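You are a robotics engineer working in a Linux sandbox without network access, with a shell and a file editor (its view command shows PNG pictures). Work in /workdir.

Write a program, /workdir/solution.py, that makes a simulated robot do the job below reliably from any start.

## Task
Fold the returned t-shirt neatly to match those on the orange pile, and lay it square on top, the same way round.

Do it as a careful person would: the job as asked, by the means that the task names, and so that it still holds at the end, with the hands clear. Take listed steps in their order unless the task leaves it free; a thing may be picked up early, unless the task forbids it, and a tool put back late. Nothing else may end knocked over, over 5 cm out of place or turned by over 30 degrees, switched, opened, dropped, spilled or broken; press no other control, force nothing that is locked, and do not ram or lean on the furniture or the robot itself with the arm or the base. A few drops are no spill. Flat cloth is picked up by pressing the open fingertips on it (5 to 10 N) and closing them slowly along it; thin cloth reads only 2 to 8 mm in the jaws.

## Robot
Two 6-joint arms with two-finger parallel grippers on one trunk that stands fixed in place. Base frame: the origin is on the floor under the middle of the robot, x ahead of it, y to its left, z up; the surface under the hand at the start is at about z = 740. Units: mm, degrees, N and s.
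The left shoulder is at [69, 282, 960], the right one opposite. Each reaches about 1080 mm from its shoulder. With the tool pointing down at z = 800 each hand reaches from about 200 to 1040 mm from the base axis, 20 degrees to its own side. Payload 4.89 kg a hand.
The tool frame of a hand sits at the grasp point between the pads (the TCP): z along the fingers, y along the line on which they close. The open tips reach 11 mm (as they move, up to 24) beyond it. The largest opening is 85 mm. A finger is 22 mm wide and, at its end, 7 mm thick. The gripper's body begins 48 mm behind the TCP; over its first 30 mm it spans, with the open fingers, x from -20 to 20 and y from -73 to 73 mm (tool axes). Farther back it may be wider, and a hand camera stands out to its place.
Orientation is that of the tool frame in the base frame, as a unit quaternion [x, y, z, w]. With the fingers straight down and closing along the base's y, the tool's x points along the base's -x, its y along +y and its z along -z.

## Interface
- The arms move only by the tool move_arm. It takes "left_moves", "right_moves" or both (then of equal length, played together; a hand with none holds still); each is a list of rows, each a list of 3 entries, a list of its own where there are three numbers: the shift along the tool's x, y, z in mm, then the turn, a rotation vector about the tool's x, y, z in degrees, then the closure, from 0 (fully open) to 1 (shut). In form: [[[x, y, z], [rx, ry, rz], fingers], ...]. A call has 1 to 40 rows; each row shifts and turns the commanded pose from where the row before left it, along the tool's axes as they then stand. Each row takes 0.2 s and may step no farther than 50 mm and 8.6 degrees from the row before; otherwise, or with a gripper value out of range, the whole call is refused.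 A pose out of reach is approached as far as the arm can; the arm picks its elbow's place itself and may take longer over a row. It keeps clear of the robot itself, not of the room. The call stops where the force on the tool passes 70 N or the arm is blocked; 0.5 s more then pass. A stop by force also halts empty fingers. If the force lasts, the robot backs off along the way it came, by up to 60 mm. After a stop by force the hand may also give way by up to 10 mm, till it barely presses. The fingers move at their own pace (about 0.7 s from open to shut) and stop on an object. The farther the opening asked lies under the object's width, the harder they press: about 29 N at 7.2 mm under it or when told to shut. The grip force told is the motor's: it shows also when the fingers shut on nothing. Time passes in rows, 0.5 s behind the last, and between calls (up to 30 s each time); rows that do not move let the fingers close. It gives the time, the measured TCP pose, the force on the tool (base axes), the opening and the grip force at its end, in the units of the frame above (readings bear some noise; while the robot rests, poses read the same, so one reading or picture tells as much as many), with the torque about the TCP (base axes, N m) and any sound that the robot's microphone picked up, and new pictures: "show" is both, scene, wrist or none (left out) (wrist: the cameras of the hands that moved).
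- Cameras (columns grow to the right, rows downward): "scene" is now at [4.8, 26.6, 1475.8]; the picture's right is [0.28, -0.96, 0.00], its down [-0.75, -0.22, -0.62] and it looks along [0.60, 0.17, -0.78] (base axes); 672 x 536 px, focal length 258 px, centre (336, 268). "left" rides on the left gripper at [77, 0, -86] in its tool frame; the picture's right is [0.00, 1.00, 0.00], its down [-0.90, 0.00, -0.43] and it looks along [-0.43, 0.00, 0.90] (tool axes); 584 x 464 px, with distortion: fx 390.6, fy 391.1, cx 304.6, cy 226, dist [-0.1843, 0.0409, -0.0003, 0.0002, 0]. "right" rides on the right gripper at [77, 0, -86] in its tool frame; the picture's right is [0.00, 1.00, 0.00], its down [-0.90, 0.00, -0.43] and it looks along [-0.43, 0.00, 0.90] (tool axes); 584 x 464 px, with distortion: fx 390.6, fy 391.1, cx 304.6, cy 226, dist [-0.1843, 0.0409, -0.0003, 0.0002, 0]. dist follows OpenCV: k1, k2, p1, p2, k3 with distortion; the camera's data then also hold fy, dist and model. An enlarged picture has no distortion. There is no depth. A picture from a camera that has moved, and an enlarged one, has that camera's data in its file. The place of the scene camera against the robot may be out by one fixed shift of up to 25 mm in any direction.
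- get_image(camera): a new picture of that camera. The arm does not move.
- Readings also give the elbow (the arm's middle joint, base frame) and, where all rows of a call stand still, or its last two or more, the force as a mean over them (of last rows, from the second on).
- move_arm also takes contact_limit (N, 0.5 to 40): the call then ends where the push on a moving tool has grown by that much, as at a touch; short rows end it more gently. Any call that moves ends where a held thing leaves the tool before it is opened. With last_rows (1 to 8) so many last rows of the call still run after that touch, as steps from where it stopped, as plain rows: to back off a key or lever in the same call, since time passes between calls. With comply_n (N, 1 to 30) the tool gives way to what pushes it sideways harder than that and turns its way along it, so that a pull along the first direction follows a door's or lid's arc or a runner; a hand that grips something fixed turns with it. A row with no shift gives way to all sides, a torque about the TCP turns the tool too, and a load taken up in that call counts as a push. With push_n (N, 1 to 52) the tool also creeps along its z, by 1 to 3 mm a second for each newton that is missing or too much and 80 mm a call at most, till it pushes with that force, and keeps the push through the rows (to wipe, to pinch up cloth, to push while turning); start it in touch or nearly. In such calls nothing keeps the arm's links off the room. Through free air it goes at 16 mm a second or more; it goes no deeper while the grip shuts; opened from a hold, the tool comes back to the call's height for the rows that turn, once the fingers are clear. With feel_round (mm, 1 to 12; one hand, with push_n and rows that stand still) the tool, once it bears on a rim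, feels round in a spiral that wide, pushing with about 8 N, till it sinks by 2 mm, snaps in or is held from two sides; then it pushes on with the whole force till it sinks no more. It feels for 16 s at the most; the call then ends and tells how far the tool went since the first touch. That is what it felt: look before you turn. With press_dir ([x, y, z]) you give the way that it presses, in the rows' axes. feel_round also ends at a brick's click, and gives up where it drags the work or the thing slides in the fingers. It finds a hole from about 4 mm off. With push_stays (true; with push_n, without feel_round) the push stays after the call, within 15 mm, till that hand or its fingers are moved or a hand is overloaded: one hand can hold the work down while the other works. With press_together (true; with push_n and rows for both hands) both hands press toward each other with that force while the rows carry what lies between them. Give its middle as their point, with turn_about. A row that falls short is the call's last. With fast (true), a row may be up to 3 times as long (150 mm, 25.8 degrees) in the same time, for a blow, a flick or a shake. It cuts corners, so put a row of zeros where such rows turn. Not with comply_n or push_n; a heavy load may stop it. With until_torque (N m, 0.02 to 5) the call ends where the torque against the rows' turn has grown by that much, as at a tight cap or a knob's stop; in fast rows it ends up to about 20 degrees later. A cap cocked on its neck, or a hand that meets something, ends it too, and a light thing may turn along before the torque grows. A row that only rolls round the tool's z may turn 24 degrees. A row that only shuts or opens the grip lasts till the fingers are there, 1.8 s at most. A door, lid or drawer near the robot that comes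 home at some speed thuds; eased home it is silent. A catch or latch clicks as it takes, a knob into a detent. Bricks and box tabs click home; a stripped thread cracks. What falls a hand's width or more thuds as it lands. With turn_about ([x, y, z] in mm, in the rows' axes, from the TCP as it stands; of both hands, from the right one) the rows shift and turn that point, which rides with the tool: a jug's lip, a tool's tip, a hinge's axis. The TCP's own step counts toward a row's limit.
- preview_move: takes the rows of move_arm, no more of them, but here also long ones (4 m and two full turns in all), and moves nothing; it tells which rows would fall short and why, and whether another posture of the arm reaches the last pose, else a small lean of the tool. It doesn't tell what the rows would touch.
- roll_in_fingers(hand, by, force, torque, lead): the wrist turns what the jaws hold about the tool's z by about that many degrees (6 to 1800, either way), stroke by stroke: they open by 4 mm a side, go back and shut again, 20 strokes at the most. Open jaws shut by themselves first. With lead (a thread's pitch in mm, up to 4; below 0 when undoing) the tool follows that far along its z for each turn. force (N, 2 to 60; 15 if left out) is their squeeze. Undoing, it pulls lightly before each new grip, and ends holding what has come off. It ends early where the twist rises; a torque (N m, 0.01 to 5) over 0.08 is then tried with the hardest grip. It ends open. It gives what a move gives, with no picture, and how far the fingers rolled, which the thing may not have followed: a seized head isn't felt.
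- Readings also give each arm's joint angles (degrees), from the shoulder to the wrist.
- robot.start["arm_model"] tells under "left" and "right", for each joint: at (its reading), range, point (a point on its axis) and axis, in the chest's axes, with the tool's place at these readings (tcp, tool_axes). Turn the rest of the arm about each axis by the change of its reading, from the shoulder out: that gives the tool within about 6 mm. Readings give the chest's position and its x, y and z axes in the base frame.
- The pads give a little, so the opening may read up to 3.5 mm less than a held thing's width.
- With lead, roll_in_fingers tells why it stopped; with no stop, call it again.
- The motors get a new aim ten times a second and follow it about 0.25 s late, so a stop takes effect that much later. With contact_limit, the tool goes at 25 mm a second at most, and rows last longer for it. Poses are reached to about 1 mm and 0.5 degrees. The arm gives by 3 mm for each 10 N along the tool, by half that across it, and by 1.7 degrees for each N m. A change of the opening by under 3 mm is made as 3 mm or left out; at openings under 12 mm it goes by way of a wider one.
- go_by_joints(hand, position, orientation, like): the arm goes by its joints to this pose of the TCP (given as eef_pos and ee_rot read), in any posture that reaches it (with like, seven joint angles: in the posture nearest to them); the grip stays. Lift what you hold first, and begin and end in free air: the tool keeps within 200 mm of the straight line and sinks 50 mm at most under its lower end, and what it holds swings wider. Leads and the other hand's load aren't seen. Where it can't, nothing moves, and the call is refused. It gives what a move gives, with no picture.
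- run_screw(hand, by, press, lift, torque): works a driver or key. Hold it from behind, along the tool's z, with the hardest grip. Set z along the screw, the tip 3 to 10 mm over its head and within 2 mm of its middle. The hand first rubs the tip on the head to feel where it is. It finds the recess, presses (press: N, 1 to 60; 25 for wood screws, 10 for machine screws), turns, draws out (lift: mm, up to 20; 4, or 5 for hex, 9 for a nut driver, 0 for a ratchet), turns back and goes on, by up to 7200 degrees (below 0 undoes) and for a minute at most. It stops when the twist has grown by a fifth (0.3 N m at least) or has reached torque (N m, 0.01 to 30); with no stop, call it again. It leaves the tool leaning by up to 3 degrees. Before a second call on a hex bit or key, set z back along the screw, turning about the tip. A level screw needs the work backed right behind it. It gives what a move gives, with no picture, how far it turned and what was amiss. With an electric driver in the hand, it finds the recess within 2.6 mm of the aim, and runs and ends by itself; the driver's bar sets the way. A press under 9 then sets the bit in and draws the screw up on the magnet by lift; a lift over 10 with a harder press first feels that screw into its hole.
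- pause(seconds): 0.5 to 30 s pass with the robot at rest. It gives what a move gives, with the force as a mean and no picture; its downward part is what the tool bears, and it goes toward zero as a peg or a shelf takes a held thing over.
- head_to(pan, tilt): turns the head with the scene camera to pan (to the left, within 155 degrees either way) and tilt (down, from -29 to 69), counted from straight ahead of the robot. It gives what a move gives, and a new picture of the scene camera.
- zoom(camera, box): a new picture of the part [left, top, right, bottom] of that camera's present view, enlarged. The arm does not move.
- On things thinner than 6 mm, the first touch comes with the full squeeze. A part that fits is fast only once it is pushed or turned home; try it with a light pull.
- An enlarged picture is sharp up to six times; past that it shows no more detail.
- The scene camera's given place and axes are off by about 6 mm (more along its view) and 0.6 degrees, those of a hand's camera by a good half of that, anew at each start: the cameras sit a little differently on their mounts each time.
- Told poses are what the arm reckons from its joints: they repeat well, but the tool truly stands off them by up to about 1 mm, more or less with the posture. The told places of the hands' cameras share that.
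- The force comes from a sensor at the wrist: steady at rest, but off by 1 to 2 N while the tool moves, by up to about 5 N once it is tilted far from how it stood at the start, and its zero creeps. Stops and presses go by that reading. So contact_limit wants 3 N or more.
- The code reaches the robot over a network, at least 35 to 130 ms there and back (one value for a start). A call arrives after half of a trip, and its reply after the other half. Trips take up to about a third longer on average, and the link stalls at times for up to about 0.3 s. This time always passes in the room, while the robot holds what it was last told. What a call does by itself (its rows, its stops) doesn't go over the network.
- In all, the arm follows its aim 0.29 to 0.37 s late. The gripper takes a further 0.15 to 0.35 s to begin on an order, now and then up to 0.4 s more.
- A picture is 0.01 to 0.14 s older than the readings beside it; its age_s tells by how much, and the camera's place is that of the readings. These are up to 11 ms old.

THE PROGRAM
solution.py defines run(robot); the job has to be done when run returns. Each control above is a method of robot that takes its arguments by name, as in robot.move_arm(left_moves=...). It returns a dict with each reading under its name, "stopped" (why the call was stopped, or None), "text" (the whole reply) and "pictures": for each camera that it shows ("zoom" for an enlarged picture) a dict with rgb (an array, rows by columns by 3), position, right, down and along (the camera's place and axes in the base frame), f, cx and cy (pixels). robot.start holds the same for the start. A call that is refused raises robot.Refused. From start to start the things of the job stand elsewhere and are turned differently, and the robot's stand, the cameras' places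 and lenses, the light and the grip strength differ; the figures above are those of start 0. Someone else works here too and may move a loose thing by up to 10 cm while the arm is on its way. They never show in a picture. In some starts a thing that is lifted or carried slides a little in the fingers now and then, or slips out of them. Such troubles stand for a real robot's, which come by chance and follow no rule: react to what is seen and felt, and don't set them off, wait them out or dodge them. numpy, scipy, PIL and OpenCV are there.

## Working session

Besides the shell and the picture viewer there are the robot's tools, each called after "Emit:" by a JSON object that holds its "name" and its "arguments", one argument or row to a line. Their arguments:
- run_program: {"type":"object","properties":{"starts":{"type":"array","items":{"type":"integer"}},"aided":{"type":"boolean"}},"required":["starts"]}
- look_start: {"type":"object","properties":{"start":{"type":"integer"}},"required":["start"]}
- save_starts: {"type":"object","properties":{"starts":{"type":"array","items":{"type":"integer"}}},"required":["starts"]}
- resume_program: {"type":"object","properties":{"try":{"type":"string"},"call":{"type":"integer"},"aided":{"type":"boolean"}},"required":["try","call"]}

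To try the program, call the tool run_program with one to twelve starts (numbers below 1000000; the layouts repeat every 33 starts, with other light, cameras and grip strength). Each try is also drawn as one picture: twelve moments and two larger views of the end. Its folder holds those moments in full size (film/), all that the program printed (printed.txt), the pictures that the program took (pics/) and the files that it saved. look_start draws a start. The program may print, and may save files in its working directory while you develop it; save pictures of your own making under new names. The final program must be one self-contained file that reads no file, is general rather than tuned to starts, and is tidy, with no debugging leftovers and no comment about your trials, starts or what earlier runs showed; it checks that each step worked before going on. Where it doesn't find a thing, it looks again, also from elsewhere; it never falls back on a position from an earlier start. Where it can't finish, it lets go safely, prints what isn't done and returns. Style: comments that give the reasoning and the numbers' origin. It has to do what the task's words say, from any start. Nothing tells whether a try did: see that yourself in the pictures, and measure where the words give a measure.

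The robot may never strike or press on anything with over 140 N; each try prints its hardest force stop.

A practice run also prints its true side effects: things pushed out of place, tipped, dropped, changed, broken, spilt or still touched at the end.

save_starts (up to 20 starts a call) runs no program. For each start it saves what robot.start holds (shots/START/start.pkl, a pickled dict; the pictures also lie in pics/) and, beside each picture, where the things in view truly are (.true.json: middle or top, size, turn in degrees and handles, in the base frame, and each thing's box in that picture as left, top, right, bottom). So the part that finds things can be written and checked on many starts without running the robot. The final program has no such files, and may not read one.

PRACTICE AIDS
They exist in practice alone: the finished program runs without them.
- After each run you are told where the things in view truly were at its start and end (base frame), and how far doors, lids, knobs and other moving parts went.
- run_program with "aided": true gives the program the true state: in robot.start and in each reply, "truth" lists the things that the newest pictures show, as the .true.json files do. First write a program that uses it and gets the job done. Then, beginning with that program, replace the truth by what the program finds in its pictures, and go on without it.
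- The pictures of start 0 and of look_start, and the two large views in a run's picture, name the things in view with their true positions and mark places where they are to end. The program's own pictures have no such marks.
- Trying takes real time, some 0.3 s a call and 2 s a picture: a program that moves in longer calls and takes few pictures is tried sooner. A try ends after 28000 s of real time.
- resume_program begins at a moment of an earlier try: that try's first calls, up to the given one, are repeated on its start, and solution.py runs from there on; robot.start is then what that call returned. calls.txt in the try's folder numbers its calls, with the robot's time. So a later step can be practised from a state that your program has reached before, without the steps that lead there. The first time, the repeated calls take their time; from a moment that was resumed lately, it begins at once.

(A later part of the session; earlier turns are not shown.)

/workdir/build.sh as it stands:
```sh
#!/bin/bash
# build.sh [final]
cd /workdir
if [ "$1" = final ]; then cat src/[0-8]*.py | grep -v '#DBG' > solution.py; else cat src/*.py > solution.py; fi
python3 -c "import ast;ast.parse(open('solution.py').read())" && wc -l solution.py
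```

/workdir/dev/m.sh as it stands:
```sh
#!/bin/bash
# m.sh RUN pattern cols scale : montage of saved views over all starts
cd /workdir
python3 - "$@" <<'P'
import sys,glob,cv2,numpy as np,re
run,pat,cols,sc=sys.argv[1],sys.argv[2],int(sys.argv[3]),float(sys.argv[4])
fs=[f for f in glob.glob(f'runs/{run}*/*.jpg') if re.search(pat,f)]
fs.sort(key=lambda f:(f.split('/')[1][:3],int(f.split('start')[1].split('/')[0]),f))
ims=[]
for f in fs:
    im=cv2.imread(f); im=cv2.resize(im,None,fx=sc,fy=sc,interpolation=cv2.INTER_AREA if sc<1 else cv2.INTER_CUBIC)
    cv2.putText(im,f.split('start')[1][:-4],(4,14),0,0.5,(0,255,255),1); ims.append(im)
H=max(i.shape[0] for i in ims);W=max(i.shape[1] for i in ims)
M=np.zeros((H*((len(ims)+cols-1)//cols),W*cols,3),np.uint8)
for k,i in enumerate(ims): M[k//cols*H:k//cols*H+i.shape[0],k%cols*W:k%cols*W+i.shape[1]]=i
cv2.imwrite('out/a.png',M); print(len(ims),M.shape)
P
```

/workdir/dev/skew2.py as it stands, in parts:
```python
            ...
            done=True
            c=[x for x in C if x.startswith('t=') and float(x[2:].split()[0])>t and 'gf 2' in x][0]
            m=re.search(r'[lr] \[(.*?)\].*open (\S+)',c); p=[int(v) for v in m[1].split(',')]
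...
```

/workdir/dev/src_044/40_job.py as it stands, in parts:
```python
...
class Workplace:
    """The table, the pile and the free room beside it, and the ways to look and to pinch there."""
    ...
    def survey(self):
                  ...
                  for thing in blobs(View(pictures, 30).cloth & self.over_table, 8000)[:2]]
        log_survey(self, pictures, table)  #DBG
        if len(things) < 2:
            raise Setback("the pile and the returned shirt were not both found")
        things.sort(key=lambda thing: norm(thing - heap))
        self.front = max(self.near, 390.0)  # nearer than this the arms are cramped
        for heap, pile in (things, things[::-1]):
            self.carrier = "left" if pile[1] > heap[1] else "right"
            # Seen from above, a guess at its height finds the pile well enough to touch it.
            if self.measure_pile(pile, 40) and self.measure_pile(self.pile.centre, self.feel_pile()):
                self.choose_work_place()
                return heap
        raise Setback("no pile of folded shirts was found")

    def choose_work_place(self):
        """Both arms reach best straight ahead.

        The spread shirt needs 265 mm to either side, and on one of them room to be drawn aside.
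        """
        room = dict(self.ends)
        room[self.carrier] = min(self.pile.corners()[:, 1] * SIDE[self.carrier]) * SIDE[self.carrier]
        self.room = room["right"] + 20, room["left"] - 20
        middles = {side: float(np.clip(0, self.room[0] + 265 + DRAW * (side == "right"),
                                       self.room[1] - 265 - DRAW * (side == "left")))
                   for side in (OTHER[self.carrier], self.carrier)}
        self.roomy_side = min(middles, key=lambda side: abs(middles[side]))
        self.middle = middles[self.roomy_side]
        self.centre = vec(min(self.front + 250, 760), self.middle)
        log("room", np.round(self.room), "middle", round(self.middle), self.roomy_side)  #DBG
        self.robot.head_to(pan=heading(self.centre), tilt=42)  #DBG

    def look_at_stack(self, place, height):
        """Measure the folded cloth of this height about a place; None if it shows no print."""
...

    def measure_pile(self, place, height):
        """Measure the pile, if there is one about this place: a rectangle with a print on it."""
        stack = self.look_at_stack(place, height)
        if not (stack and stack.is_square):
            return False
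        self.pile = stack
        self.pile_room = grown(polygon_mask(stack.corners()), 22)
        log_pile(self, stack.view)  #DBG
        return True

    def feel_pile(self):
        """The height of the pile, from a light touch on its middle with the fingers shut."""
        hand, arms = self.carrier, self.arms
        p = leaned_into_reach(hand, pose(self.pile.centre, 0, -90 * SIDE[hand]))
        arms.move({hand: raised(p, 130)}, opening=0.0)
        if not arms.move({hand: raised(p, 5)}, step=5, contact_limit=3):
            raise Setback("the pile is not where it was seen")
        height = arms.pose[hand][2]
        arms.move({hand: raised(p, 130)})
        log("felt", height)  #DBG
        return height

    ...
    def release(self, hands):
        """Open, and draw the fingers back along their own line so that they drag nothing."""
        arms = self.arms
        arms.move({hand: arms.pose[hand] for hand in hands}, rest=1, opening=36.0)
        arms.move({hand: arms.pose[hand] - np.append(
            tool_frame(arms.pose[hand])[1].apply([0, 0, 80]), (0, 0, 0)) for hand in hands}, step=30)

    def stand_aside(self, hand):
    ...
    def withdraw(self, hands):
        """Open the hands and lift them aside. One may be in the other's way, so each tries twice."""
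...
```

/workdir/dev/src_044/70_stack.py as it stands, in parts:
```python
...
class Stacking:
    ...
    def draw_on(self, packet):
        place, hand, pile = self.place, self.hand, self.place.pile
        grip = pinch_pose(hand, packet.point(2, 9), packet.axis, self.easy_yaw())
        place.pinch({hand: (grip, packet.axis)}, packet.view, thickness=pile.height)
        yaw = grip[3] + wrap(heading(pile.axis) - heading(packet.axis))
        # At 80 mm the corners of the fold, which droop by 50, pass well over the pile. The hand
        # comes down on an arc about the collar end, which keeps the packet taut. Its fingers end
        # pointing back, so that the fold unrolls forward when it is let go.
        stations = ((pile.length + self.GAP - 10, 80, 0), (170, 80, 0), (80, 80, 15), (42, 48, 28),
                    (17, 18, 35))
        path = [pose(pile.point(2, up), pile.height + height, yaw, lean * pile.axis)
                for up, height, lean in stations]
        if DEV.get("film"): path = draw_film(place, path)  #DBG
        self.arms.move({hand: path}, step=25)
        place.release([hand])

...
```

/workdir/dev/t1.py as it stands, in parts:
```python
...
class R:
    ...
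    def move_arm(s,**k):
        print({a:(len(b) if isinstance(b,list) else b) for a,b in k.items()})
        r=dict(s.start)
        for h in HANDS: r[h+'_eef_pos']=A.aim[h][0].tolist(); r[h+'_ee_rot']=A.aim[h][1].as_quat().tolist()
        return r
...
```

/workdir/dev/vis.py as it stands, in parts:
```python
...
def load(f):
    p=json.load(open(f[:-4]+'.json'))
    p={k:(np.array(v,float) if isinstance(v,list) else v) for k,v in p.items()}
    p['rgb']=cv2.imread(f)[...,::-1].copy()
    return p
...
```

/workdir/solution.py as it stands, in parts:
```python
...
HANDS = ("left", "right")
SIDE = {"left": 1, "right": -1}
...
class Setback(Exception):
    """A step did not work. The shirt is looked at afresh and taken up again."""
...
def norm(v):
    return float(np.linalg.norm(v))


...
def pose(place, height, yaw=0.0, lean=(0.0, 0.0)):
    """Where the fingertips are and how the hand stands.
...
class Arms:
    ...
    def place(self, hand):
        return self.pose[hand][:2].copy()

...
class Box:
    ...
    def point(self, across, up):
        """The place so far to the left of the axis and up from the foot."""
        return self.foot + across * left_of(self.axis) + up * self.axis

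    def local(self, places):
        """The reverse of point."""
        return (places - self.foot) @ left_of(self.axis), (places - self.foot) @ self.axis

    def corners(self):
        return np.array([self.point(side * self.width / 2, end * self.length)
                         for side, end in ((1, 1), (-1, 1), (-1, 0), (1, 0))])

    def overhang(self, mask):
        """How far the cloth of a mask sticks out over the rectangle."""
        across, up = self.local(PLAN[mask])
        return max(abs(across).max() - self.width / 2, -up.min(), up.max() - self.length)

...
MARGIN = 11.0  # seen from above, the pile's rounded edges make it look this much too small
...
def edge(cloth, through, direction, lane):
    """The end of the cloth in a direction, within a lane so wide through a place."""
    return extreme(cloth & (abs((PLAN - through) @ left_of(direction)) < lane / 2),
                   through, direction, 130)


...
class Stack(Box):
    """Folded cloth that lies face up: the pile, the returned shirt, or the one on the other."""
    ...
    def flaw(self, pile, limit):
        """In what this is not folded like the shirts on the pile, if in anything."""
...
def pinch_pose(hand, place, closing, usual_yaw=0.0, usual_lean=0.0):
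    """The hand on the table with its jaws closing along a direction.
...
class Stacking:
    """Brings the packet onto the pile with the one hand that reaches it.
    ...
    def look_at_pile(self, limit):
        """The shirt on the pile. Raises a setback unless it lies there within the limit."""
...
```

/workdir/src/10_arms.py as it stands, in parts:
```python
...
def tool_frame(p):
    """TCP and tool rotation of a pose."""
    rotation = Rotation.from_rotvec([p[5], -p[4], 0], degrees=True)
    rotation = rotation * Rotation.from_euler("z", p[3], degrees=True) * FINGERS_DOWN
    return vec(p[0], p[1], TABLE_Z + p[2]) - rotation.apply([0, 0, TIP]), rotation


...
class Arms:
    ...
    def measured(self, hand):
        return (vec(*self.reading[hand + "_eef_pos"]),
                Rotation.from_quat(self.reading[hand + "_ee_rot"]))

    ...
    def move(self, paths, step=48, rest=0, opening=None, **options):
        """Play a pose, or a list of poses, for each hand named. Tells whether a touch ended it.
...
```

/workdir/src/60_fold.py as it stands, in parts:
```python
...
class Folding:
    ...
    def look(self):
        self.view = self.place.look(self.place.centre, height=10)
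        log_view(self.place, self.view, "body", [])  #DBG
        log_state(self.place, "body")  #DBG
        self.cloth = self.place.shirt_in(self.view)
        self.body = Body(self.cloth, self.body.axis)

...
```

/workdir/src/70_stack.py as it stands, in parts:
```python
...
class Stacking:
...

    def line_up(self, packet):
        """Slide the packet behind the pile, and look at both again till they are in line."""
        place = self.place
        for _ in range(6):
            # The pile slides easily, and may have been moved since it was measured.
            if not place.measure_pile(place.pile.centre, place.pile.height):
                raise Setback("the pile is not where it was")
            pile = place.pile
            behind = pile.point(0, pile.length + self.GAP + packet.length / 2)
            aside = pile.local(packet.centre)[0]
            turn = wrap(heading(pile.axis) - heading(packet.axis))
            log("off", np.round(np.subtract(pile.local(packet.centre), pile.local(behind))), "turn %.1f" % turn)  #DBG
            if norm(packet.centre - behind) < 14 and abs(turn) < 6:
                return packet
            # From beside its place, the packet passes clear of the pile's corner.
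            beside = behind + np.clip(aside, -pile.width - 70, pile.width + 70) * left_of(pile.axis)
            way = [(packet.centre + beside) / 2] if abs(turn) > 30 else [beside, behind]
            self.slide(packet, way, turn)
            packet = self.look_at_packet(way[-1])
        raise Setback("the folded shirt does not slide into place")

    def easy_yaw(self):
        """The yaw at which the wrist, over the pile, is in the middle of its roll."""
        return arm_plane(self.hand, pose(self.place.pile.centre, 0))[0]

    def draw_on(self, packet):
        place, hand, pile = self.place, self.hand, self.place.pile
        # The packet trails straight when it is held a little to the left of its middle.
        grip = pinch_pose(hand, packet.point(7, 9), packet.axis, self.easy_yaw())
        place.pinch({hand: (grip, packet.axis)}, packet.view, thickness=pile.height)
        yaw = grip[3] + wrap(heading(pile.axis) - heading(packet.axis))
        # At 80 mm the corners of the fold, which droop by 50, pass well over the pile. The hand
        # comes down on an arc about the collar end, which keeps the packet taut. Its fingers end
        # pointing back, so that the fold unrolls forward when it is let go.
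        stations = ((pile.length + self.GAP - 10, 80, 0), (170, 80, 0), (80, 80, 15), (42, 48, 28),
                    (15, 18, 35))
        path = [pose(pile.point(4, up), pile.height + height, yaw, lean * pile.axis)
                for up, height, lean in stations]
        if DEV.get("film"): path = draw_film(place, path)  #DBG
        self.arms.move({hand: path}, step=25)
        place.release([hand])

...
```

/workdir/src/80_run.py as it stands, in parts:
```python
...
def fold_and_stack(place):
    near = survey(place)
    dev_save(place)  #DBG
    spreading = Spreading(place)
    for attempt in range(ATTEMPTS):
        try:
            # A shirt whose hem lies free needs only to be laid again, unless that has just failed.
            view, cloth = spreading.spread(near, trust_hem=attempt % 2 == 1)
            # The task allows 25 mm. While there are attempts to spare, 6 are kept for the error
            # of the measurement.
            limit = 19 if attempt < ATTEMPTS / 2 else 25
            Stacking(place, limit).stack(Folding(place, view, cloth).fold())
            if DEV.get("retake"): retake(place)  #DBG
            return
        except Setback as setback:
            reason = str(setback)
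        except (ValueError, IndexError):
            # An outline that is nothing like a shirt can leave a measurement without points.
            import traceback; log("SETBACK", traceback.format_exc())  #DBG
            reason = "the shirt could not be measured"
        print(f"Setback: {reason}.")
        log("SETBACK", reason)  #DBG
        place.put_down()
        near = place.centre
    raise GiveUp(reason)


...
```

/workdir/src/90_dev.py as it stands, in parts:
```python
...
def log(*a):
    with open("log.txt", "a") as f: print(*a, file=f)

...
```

View /workdir/out/a.png

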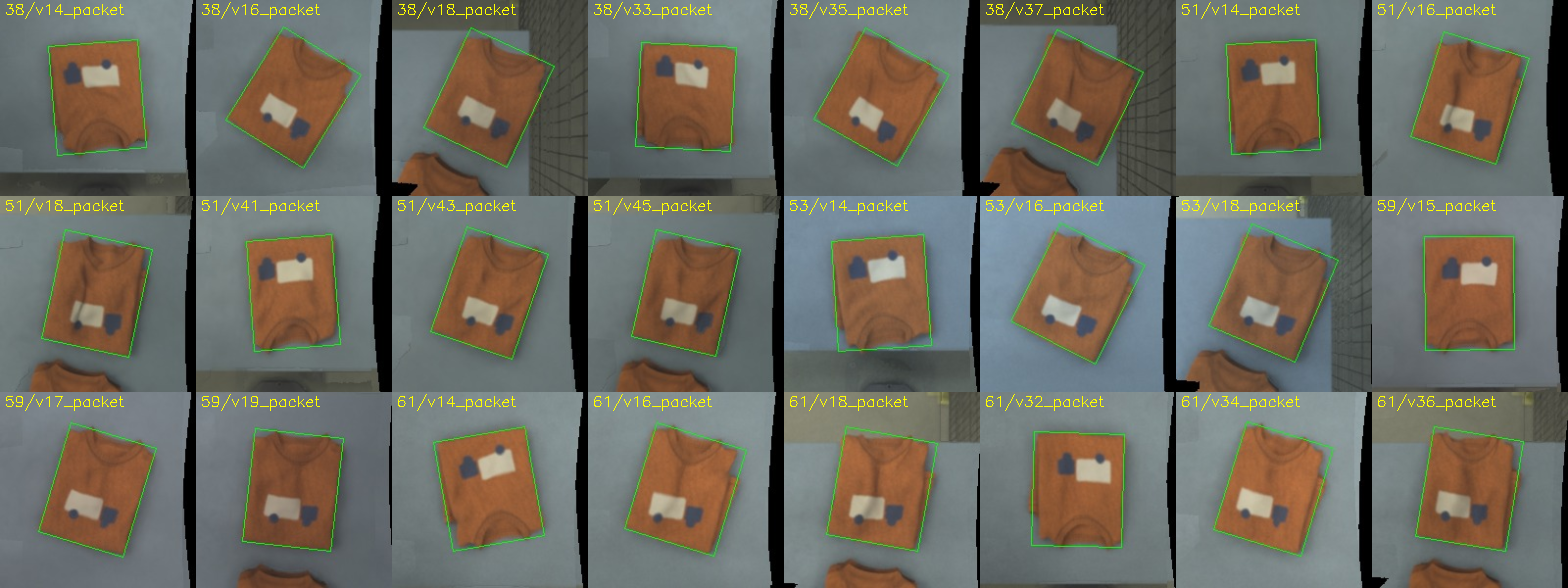

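```bash
cd /workdir; python3 - <<'P'
s=open('dev/skew2.py').read()
s=s.replace("""and 'gf 2' in x][0]""","""and 0.9<float(re.search(r'open (\\S+)',x)[1])<25][0]""")
open('dev/skew2.py','w').write(s)
P
python3 dev/skew2.py 044 045; dev/m.sh 044_start '(10|0|12|17)/.*_d[0-9]' 4 0.55
```

```text
044_start0 dir   31 yaw-dir  -90 lean along   0 across   0 z 3 op 3.9 turns [-150, -5, 1] print/neck 16/10 15/10 15/10 -> turn -6.6 print 3. neck -15.
044_start2 dir    9 yaw-dir  -91 lean along   0 across   0 z 2 op 3.6 turns [-172, -4, 2] print/neck 13/7 12/7 9/8 -> turn -2.6 print 0. neck -9.
044_start4 dir   23 yaw-dir  -89 lean along   0 across   0 z 3 op 4.4 turns [-156, -7, -1] print/neck 8/8 9/13 8/10 -> turn -1.4 print 4. neck 2.
044_start9 dir   27 yaw-dir  -90 lean along   0 across   0 z 3 op 4.4 turns [-154, -4, 0] print/neck 5/18 6/17 5/16 -> turn -3.1 print -0. neck -3.
044_start10 dir  -22 yaw-dir  -89 lean along   0 across   0 z 4 op 4.0 turns [154, 2, 0] print/neck 4/2 4/2 3/2 -> turn -4.3 print -8. neck -20.
044_start12 dir -167 yaw-dir  269 lean along   0 across   0 z 2 op 8.0 turns [14, 1] print/neck 4/-2 3/2 -> turn -4.5 print -6. neck -25.
044_start17 dir   30 yaw-dir  -91 lean along   0 across   0 z 3 op 4.8 turns [-158, -3, 2] print/neck 4/-17 4/-18 3/5 -> turn 3.5 print 4. neck 3.
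044_start19 dir  -30 yaw-dir  -90 lean along   0 across   0 z 4 op 5.3 turns [140, 6, 0] print/neck 1/10 1/7 0/7 -> turn -5.8 print -9. neck -11.
044_start24 dir   17 yaw-dir  -89 lean along   0 across   0 z 3 op 4.0 turns [-170, -5, 0] print/neck 9/13 10/14 9/14 -> turn -1.6 print 5. neck 10.
044_start27 dir   24 yaw-dir  -90 lean along   0 across   0 z 3 op 4.3 turns [-167, -4, 0] print/neck 4/10 5/13 6/11 -> turn -4.6 print 1. neck -5.
045_start38 dir  -28 yaw-dir  -87 lean along   0 across   0 z 3 op 4.3 turns [147, 4, -3] print/neck -5/7 -4/2 -4/4 -> turn -2.4 print -15. neck -24.
045_start38 dir  -27 yaw-dir  -88 lean along   0 across   0 z 4 op 4.0 turns [155, 2, -2] print/neck -7/4 -6/1 -5/-2 -> turn -1.0 print -17. neck -8.
045_start39 dir    9 yaw-dir  -89 lean along   0 across  -1 z 4 op 4.0 turns [-176, -6, 0] print/neck 13/14 14/13 12/16 -> turn -0.1 print 5. neck 8.
045_start41 dir   -4 yaw-dir  -89 lean along   0 across   0 z 3 op 3.5 turns [170, 12, -1] print/neck 6/13 5/10 4/10 -> turn -3.1 print -8. neck -8.
045_start46 dir    5 yaw-dir  -89 lean along   0 across   0 z 3 op 4.4 turns [-178, -14, -1] print/neck -1/2 -1/1 -1/1 -> turn -1.1 print -7. neck -9.
045_start51 dir  -13 yaw-dir  -88 lean along   0 across   0 z 3 op 4.0 turns [164, 4, -1] print/neck -3/-9 -4/-3 -5/-3 -> turn -3.2 print -19. neck -26.
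045_start51 dir  -13 yaw-dir  -89 lean along   0 across   0 z 3 op 4.0 turns [162, 6, 0] print/neck -8/-11 -8/-11 -9/-10 -> turn -3.6 print -23. neck -40.
045_start53 dir  -25 yaw-dir  -87 lean along   0 across   0 z 3 op 7.7 turns [151, 2, -3] print/neck -2/8 -2/5 -4/7 -> turn 1.1 print -18. neck -8.
045_start54 dir   12 yaw-dir  -90 lean along   0 across   0 z 3 op 5.2 turns [-176, -6, 0] print/neck -1/-2 1/-2 1/-2 -> turn 2.3 print -6. neck -1.
045_start56 dir  -27 yaw-dir  -89 lean along   0 across   0 z 3 op 4.3 turns [152, 6, 0] print/neck 5/4 4/4 4/5 -> turn -2.9 print -9. neck -8.
045_start59 dir   -6 yaw-dir  -90 lean along   0 across   0 z 3 op 3.6 turns [173, 10, 0] print/neck 5/-2 4/-5 3/-2 -> turn 4.8 print 1. neck 10.
045_start61 dir   -8 yaw-dir  -90 lean along   0 across   0 z 3 op 4.7 turns [173, 8, 1] print/neck 16/19 16/17 15/23 -> turn 0.5 print 7. neck 26.
045_start62 dir  -26 yaw-dir  -90 lean along   0 across   0 z 4 op 4.0 turns [150, 0, 0] print/neck 3/1 4/-1 0/-1 -> turn 2.7 print -0. neck 7.
045_start64 dir   23 yaw-dir  -88 lean along   0 across   0 z 3 op 3.9 turns [-163, -5, -1] print/neck 1/7 1/4 0/2 -> turn -0.6 print -4. neck -4.
16 (1180, 1480, 3)
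```

View /workdir/out/a.png

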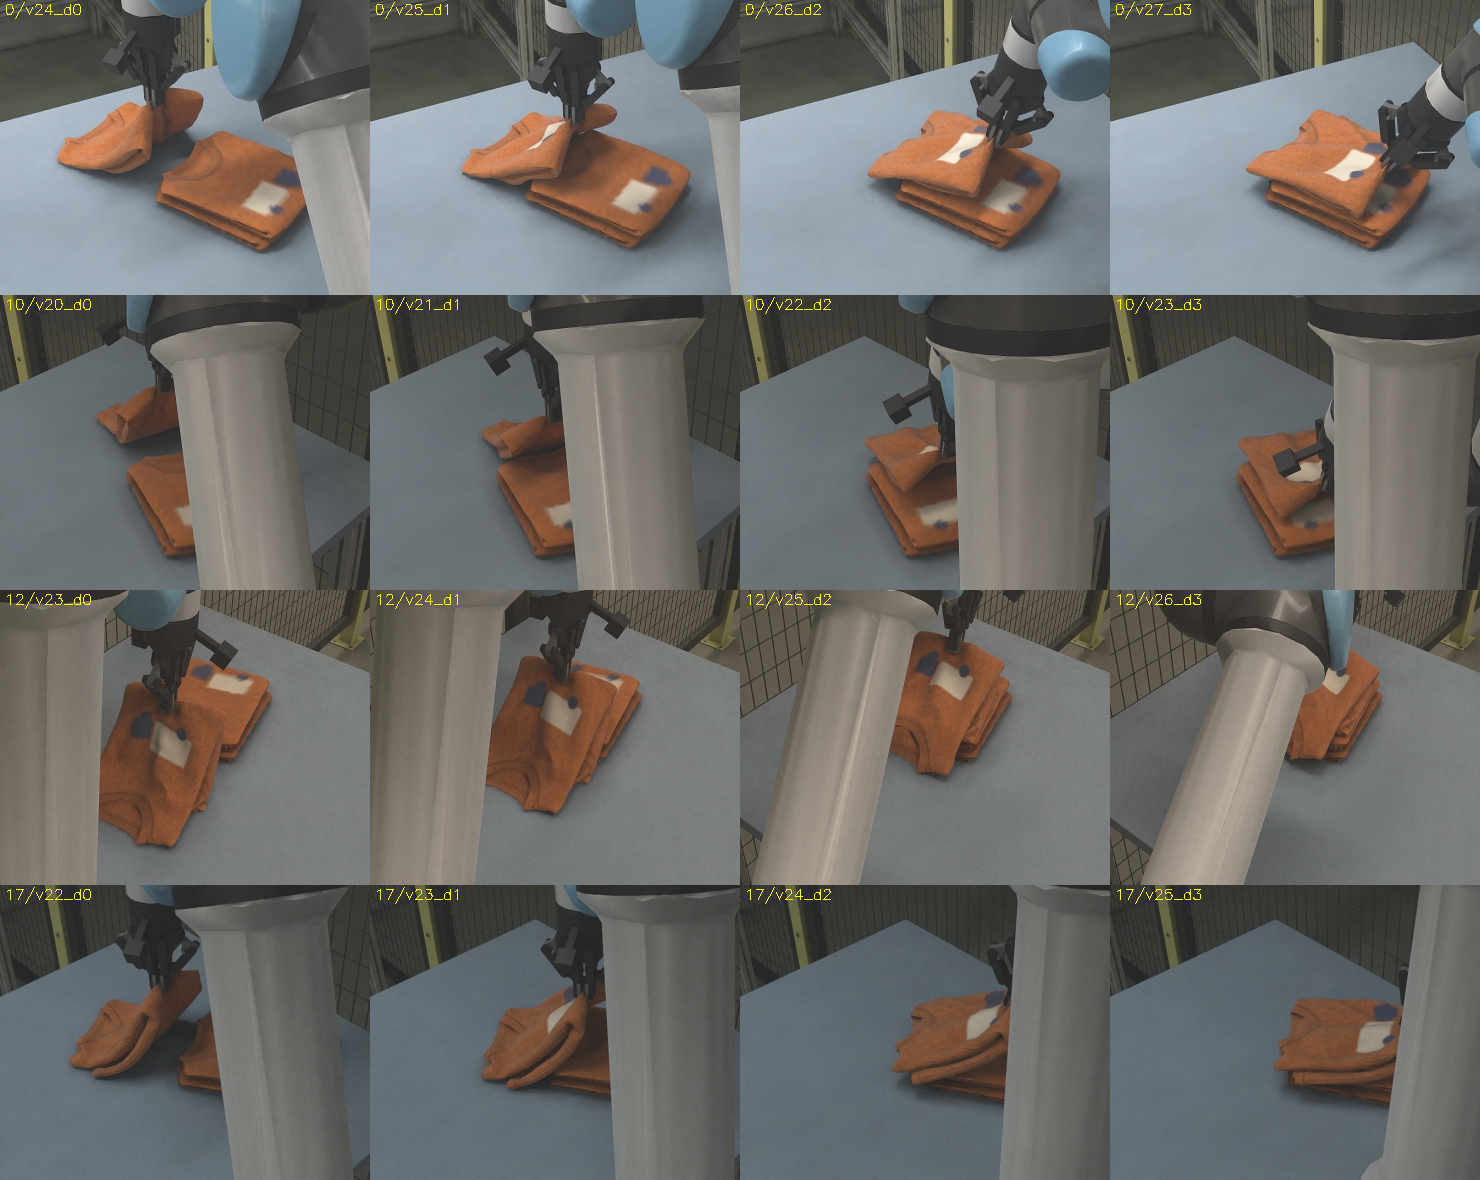

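```bash
cd /workdir; python3 - <<'P'
import glob,re,cv2,numpy as np
rows=[]
for f in sorted(glob.glob('runs/04[245]_start*/v*_nohem.jpg')):
    d,n=f.rsplit('/',1); n=int(n[1:n.index('_')])
    ims=[]
    for k in (n-2,n-1,n):
        g=glob.glob(f'{d}/v{k:02d}_*.jpg')[0]; im=cv2.resize(cv2.imread(g),None,fx=0.7,fy=0.7); cv2.putText(im,g[5:-4].replace('_start','/'),(4,14),0,0.45,(0,255,255),1); ims.append(cv2.resize(im,(266,245)))
    L=open(d+'/log.txt').read().splitlines(); i=[j for j,l in enumerate(L) if 'v%02d_nohem'%n in l][0]
    print(f,[l[:22] for l in L[i-9:i] if l.startswith(('span','square','tail gap'))])
    rows.append(np.hstack(ims))
if len(rows)%2: rows.append(rows[0]*0)
cv2.imwrite('out/a.png',np.vstack([np.hstack(rows[i:i+2]) for i in range(0,len(rows),2)]))
P
echo; for r in 044 045; do cat runs/${r}_start*/log.txt | grep "^span\|^squareness" | awk '{printf "%s ", $2} END {print ""}'; done
```

```text
runs/042_start1/v43_nohem.jpg ['tail gap 380 391', 'span 431', 'squareness 0.86', 'span 369', 'squareness 0.77']
runs/042_start17/v26_nohem.jpg ['tail gap 432 441', 'span 475', 'squareness 0.80', 'span 330', 'squareness 0.62']
runs/042_start17/v93_nohem.jpg ['tail gap 432 434', 'span 483', 'squareness 0.88', 'span 348', 'squareness 0.78']
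runs/042_start27/v08_nohem.jpg ['tail gap 432 452', 'span 500', 'squareness 0.66', 'span 463', 'squareness 0.49']
runs/042_start27/v30_nohem.jpg ['tail gap 432 442', 'span 491', 'squareness 0.82', 'span 327', 'squareness 0.76']
runs/044_start1/v08_nohem.jpg ['tail gap 432 452', 'span 482', 'squareness 0.70', 'span 460', 'squareness 0.53']
runs/044_start27/v08_nohem.jpg ['tail gap 432 448', 'span 494', 'squareness 0.74', 'span 457', 'squareness 0.53']
runs/045_start46/v23_nohem.jpg ['tail gap 432 440', 'span 508', 'squareness 0.77', 'span 419', 'squareness 0.53']
runs/045_start51/v24_nohem.jpg ['tail gap 432 435', 'span 460', 'squareness 0.73', 'span 353', 'squareness 0.74']
runs/045_start61/v45_nohem.jpg ['tail gap 380 382', 'span 423', 'squareness 0.77', 'span 426', 'squareness 0.84']

510 0.81 470 1.01 312 510 0.82 487 1.02 301 482 0.70 460 0.53 477 0.68 324 0.98 273 475 0.82 458 1.02 300 510 0.82 466 1.02 320 510 0.81 454 1.02 309 506 0.85 438 1.02 308 508 0.80 461 1.01 300 510 0.80 474 1.02 315 510 0.82 463 1.01 301 489 0.83 460 1.01 302 510 0.80 470 1.02 318 494 0.74 457 0.53 500 0.82 457 1.01 320 495 0.79 396 1.01 310 497 0.78 510 0.85 470 1.02 300 503 0.82 460 1.02 302 
506 0.84 465 1.01 294 471 0.82 363 1.00 298 509 0.83 476 1.02 314 510 0.83 459 1.01 306 509 0.84 461 1.02 317 506 0.85 463 1.02 303 508 0.77 419 0.53 509 0.82 469 1.01 300 508 0.82 458 1.00 304 477 1.02 320 460 0.73 353 0.74 508 0.85 463 1.02 312 485 0.81 477 1.01 319 509 0.85 459 1.02 289 469 0.81 475 1.01 299 507 0.81 436 1.01 300 460 1.02 313 509 0.82 466 1.02 294 491 0.82 443 1.00 294 423 0.77 426 0.84 510 0.82 434 1.02 301 510 0.83 494 1.02 316 
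```

View /workdir/out/a.png

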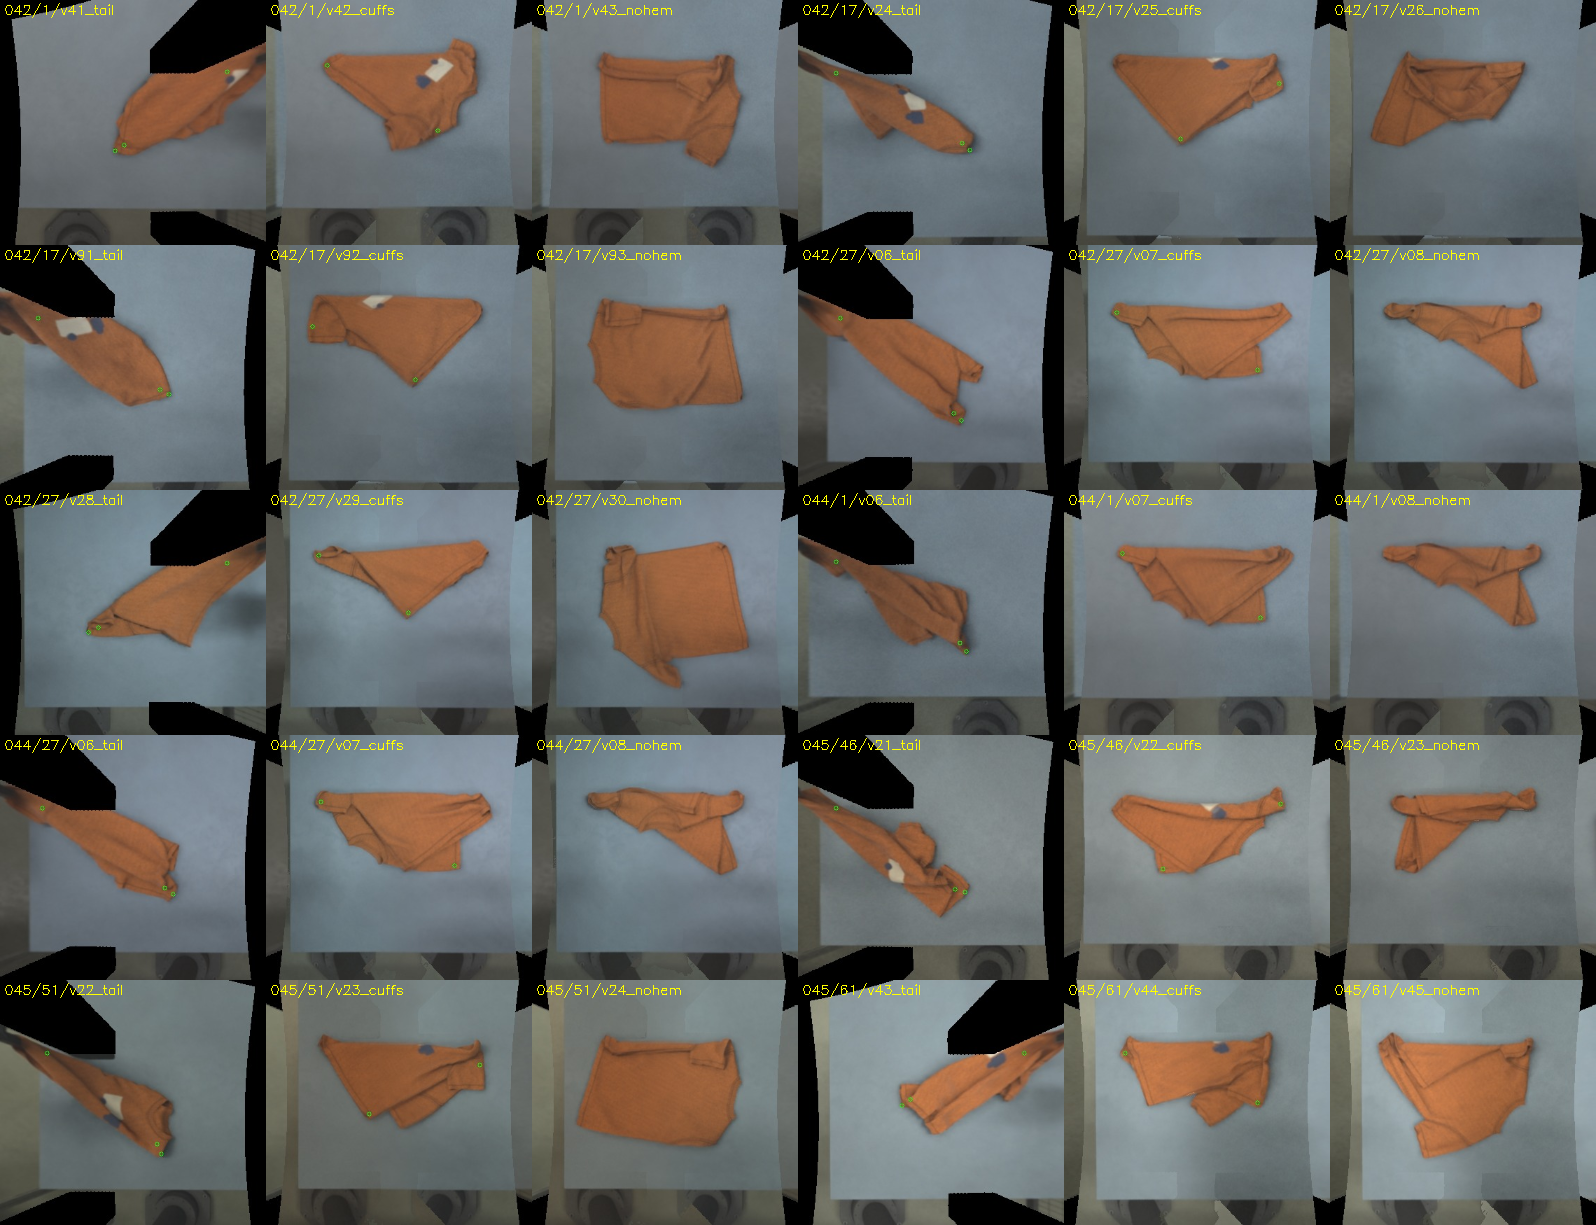

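```bash
cd /workdir; cp -r src dev/src_045; python3 - <<'P'
def sub(f,a,b):
    s=open(f).read(); assert s.count(a)==1,(f,a,s.count(a)); open(f,'w').write(s.replace(a,b))
f='src/70_stack.py'
sub(f,'''        # The packet trails straight when it is held a little to the left of its middle.
        grip = pinch_pose(hand, packet.point(7, 9), packet.axis, self.easy_yaw())
''','''        grip = pinch_pose(hand, packet.point(2, 9), packet.axis, self.easy_yaw())
''')
sub(f,'pose(pile.point(4, up), ','pose(self.track(up), ')
sub(f,'behind = pile.point(0, pile.length + self.GAP + packet.length / 2)','behind = self.track(pile.length + self.GAP + packet.length / 2)')
sub(f,'''    def line_up(self, packet):''','''    def track(self, up):
        """A place on the line along which the packet is drawn, so far from the pile's foot.

        A drawn packet trails about 2 degrees to the right, so the line slants as much to the left.
        """
        return self.place.pile.point(up / 30, up)

    def line_up(self, packet):''')
P
./build.sh final; awk 'length>100 {print FILENAME": "FNR": "length}' solution.py; python3 -m pyflakes solution.py 2>&1 | head; grep -n "log\|DEV\|dev_" solution.py
```

```text
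1334 solution.py
solution.py: 212: 101
solution.py: 611: 101
solution.py: 682: 101
solution.py: 693: 101
solution.py: 786: 101
solution.py: 807: 101
solution.py: 978: 101
solution.py: 1116: 101
solution.py: 1272: 103
python3.13: No module named pyflakes
```

```bash
cd /workdir; for n in 212 611 682 693 786 807 978 1116 1272; do sed -n "${n}p" solution.py; done; python3 - <<'P'
import ast,re
src=open('/workdir/solution.py').read(); t=ast.parse(src)
names=set()
for n in ast.walk(t):
    if isinstance(n,(ast.FunctionDef,ast.ClassDef)): names.add(n.name)
    if isinstance(n,ast.Name) and isinstance(n.ctx,ast.Store): names.add(n.id)
    if isinstance(n,ast.Attribute) and isinstance(n.ctx,ast.Store): names.add(n.attr)
    if isinstance(n,ast.arg): names.add(n.arg)
code=re.sub(r'#.*','',re.sub(r'""".*?"""','',src,flags=re.S))
print([n for n in names if len(re.findall(r'\b%s\b'%n,code))<2])
P
```

```text
        """One call of move_arm. Returns why it stopped, if it did, and how many rows it finished."""
        view = self.look(np.clip(near, (520, self.middle - 200), (760, self.middle + 200)), height=8)
            if self.measure_pile(pile, 40) and self.measure_pile(self.pile.centre, self.feel_pile()):
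        room[self.carrier] = min(self.pile.corners()[:, 1] * SIDE[self.carrier]) * SIDE[self.carrier]
            tool_frame(arms.pose[hand])[1].apply([0, 0, 80]), (0, 0, 0)) for hand in hands}, step=30)
        """Open the hands and lift them aside. One may be in the other's way, so each tries twice."""
        """Hang the shirt by its hem corners and draw it onto the table, the hem toward the robot."""
            shoulder = edge(self.cloth, strip.point(across + sway / 2, strip.length), strip.axis, 18)
        if max(pile.overhang(stack.cloth) - MARGIN / 2, abs(pile.local(stack.neck.middle)[0])) > limit:
['run']
```

```bash
cd /workdir; python3 - <<'P'
def sub(f,a,b):
    s=open(f).read(); assert s.count(a)==1,(f,a,s.count(a)); open(f,'w').write(s.replace(a,b))
sub('src/10_arms.py','"""One call of move_arm. Returns why it stopped, if it did, and how many rows it finished."""','"""One call of move_arm. Returns why it stopped, if it did, and the rows it finished."""')
f='src/40_job.py'
sub(f,'''        view = self.look(np.clip(near, (520, self.middle - 200), (760, self.middle + 200)), height=8)
''','''        near = np.clip(near, (520, self.middle - 200), (760, self.middle + 200))
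        view = self.look(near, height=8)
''')
sub(f,'''            # Seen from above, a guess at its height finds the pile well enough to touch it.
            if self.measure_pile(pile, 40) and self.measure_pile(self.pile.centre, self.feel_pile()):
                self.choose_work_place()
                return heap
''','''            # Seen from above, a guess at its height finds the pile well enough to touch it.
            if (self.accept_pile(self.look_at_stack(pile, 40))
                    and self.accept_pile(self.look_at_stack(self.pile.centre, self.feel_pile()))):
                self.choose_work_place()
                return heap
''')
sub(f,'''        room = dict(self.ends)
        room[self.carrier] = min(self.pile.corners()[:, 1] * SIDE[self.carrier]) * SIDE[self.carrier]
''','''        room = dict(self.ends)
        room[self.carrier] = min(self.pile.corners()[:, 1], key=lambda y: y * SIDE[self.carrier])
''')
sub(f,'''    def measure_pile(self, place, height):
        """Measure the pile, if there is one about this place: a rectangle with a print on it."""
        stack = self.look_at_stack(place, height)
        if not (stack and stack.is_square):
''','''    def accept_pile(self, stack):
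        """Take a stack for the pile if it is a rectangle with a print on it."""
        if not (stack and stack.is_square):
''')
sub(f,'''    def feel_pile(self):''','''    def follow_pile(self):
        """Measure the pile again, as someone may have moved it. Tells whether it was found."""
        pile = self.pile
        now = self.look_at_stack(pile.centre, pile.height)
        # With the shirt on it or against it, the outline is not the pile's own.
        return bool(now and norm((now.length - pile.length, now.width - pile.width)) < 15
                    and now.axis @ pile.axis > 0.7 and self.accept_pile(now))

    def feel_pile(self):''')
sub(f,'''        arms.move({hand: arms.pose[hand] - np.append(
            tool_frame(arms.pose[hand])[1].apply([0, 0, 80]), (0, 0, 0)) for hand in hands}, step=30)
''','''        back = {hand: tool_frame(arms.pose[hand])[1].apply([0, 0, -80]) for hand in hands}
        arms.move({hand: arms.pose[hand] + (*back[hand], 0, 0, 0) for hand in hands}, step=30)
''')
sub(f,'''"""Open the hands and lift them aside. One may be in the other's way, so each tries twice."""''','''"""Open the hands and lift them aside. One may block the other, so each tries twice."""''')
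sub('src/50_spread.py','"""Hang the shirt by its hem corners and draw it onto the table, the hem toward the robot."""','"""Hang the shirt by its hem corners and draw it onto the table, hem toward the robot."""')
sub('src/60_fold.py','''            shoulder = edge(self.cloth, strip.point(across + sway / 2, strip.length), strip.axis, 18)
            up = strip.local(shoulder)[1] - 13 - deeper
''','''            lane = strip.point(across + sway / 2, strip.length)
            up = strip.local(edge(self.cloth, lane, strip.axis, 18))[1] - 13 - deeper
''')
f='src/70_stack.py'
sub(f,'''        if max(pile.overhang(stack.cloth) - MARGIN / 2, abs(pile.local(stack.neck.middle)[0])) > limit:
''','''        neck_aside = abs(pile.local(stack.neck.middle)[0])
        if max(pile.overhang(stack.cloth) - MARGIN / 2, neck_aside) > limit:
''')
sub(f,'''            # The pile slides easily, and may have been moved since it was measured.
            if not place.measure_pile(place.pile.centre, place.pile.height):
                raise Setback("the pile is not where it was")
''','''            if not place.follow_pile():
                raise Setback("the pile is not to be seen as it was")
''')
sub('src/80_run.py','''        try:
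            # A shirt whose hem''','''        try:
            if attempt and place.follow_pile():
                place.choose_work_place()
            # A shirt whose hem''')
P
grep -n measure_pile src/*; ./build.sh final; awk 'length>100 {print FILENAME": "FNR": "length}' solution.py
python3 - <<'P'
import re,glob,numpy as np
# how far repeated measurements of the pile differ within a run
for f in sorted(glob.glob('/workdir/runs/04[45]_start*/log.txt')):
    v=np.array([[float(a),float(b)] for a,b in re.findall(r'^pile .*? size (\d+) x (\d+)',open(f).read(),flags=re.M)])
    print(f.split('/')[3],np.linalg.norm(np.diff(v[1:],axis=0),axis=1).max(initial=0).round(1),end='; ')
P
sed -n '/the job$/,$p' solution.py
```

```text
1345 solution.py
044_start0 1.0; 044_start1 0.0; 044_start10 0.0; 044_start12 0.0; 044_start17 0.0; 044_start19 1.0; 044_start2 0.0; 044_start24 0.0; 044_start27 0.0; 044_start3 0.0; 044_start4 0.0; 044_start9 1.0; 045_start38 1.0; 045_start39 1.0; 045_start41 0.0; 045_start46 1.0; 045_start51 1.0; 045_start53 0.0; 045_start54 1.0; 045_start56 1.4; 045_start59 0.0; 045_start61 0.0; 045_start62 1.0; 045_start64 0.0; # ---------------------------------------------------------------- the job

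ATTEMPTS = 8


def survey(place):
    """Returns where the returned shirt lies."""
    for _ in range(3):
        try:
            return place.survey()
        except Setback as setback:
            print(f"Looking again: {setback}.")
            place.withdraw(HANDS)
    raise GiveUp("the shirt and the pile were not found")


def fold_and_stack(place):
    near = survey(place)
    spreading = Spreading(place)
    for attempt in range(ATTEMPTS):
        try:
            if attempt and place.follow_pile():
                place.choose_work_place()
            # A shirt whose hem lies free needs only to be laid again, unless that has just failed.
            view, cloth = spreading.spread(near, trust_hem=attempt % 2 == 1)
            # The task allows 25 mm. While there are attempts to spare, 6 are kept for the error
            # of the measurement.
            limit = 19 if attempt < ATTEMPTS / 2 else 25
            Stacking(place, limit).stack(Folding(place, view, cloth).fold())
            return
        except Setback as setback:
            reason = str(setback)
        except (ValueError, IndexError):
            # An outline that is nothing like a shirt can leave a measurement without points.
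            reason = "the shirt could not be measured"
        print(f"Setback: {reason}.")
        place.put_down()
        near = place.centre
    raise GiveUp(reason)


def run(robot):
    place = Workplace(robot)
    try:
        fold_and_stack(place)
        print("The shirt is folded and lies square on the pile.")
    except GiveUp as reason:
        print(f"Not done: the shirt is not neatly folded on the pile, because {reason}.")
    finally:
        with suppress(GiveUp):
            place.put_down()
```

```bash
cd /workdir; python3 - <<'P'
def sub(f,a,b):
    s=open(f).read(); assert s.count(a)==1,(f,a,s.count(a)); open(f,'w').write(s.replace(a,b))
sub('src/40_job.py','now.width - pile.width)) < 15','now.width - pile.width)) < 8')
f='src/80_run.py'
sub(f,'ATTEMPTS = 8\n','''ATTEMPTS = 8
# An outline that is nothing like the thing sought can leave a measurement without points.
UNMEASURABLE = (ValueError, IndexError)
''')
sub(f,'''        except (ValueError, IndexError):
            # An outline that is nothing like a shirt can leave a measurement without points.
''','''        except UNMEASURABLE:
''')
sub(f,'''            print(f"Looking again: {setback}.")
            log("SETBACK", setback)  #DBG
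            place.withdraw(HANDS)
''','''            print(f"Looking again: {setback}.")
            log("SETBACK", setback)  #DBG
        except UNMEASURABLE:
            print("Looking again: the table could not be measured.")
        place.withdraw(HANDS)
''')
P
./build.sh final; python3 - <<'P'
# dry run of the final build's survey and stacking checks on saved pictures
import runpy,pickle,glob,numpy as np
g=runpy.run_path('/workdir/solution.py'); globals().update(g)
d=pickle.load(open('/workdir/runs/045_start39/place.pkl','rb'))
pl=Workplace.__new__(Workplace); pl.__dict__.update(d); pl.pile=Stack.__new__(Stack); pl.pile.__dict__.update(d['pile']); pl.arms=None
r=pl.room; pl.choose_work_place(); print(r,pl.room,pl.middle)
pics=pickle.load(open(sorted(glob.glob('/workdir/runs/045_start39/v*_stack.pkl'))[-1],'rb'))['pictures']
it=iter(pics*9); pl.look_down=lambda *a:next(it)
print(pl.follow_pile()); s=Stacking(pl,19); print(s.track(0),s.track(380),pl.pile.point(0,380),s.look_at_pile(19).flaw(pl.pile,19))
P
cp solution.py dev/final_a.py
```

```text
1348 solution.py
(np.float64(-490.62167659822126), np.float64(238.0)) (np.float64(-490.62167659822126), np.float64(238.0)) -27.0
False
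[ 691.79968046 -635.09050228] [1064.31370878 -558.97386051] [1066.43466907 -571.46169346] None
```

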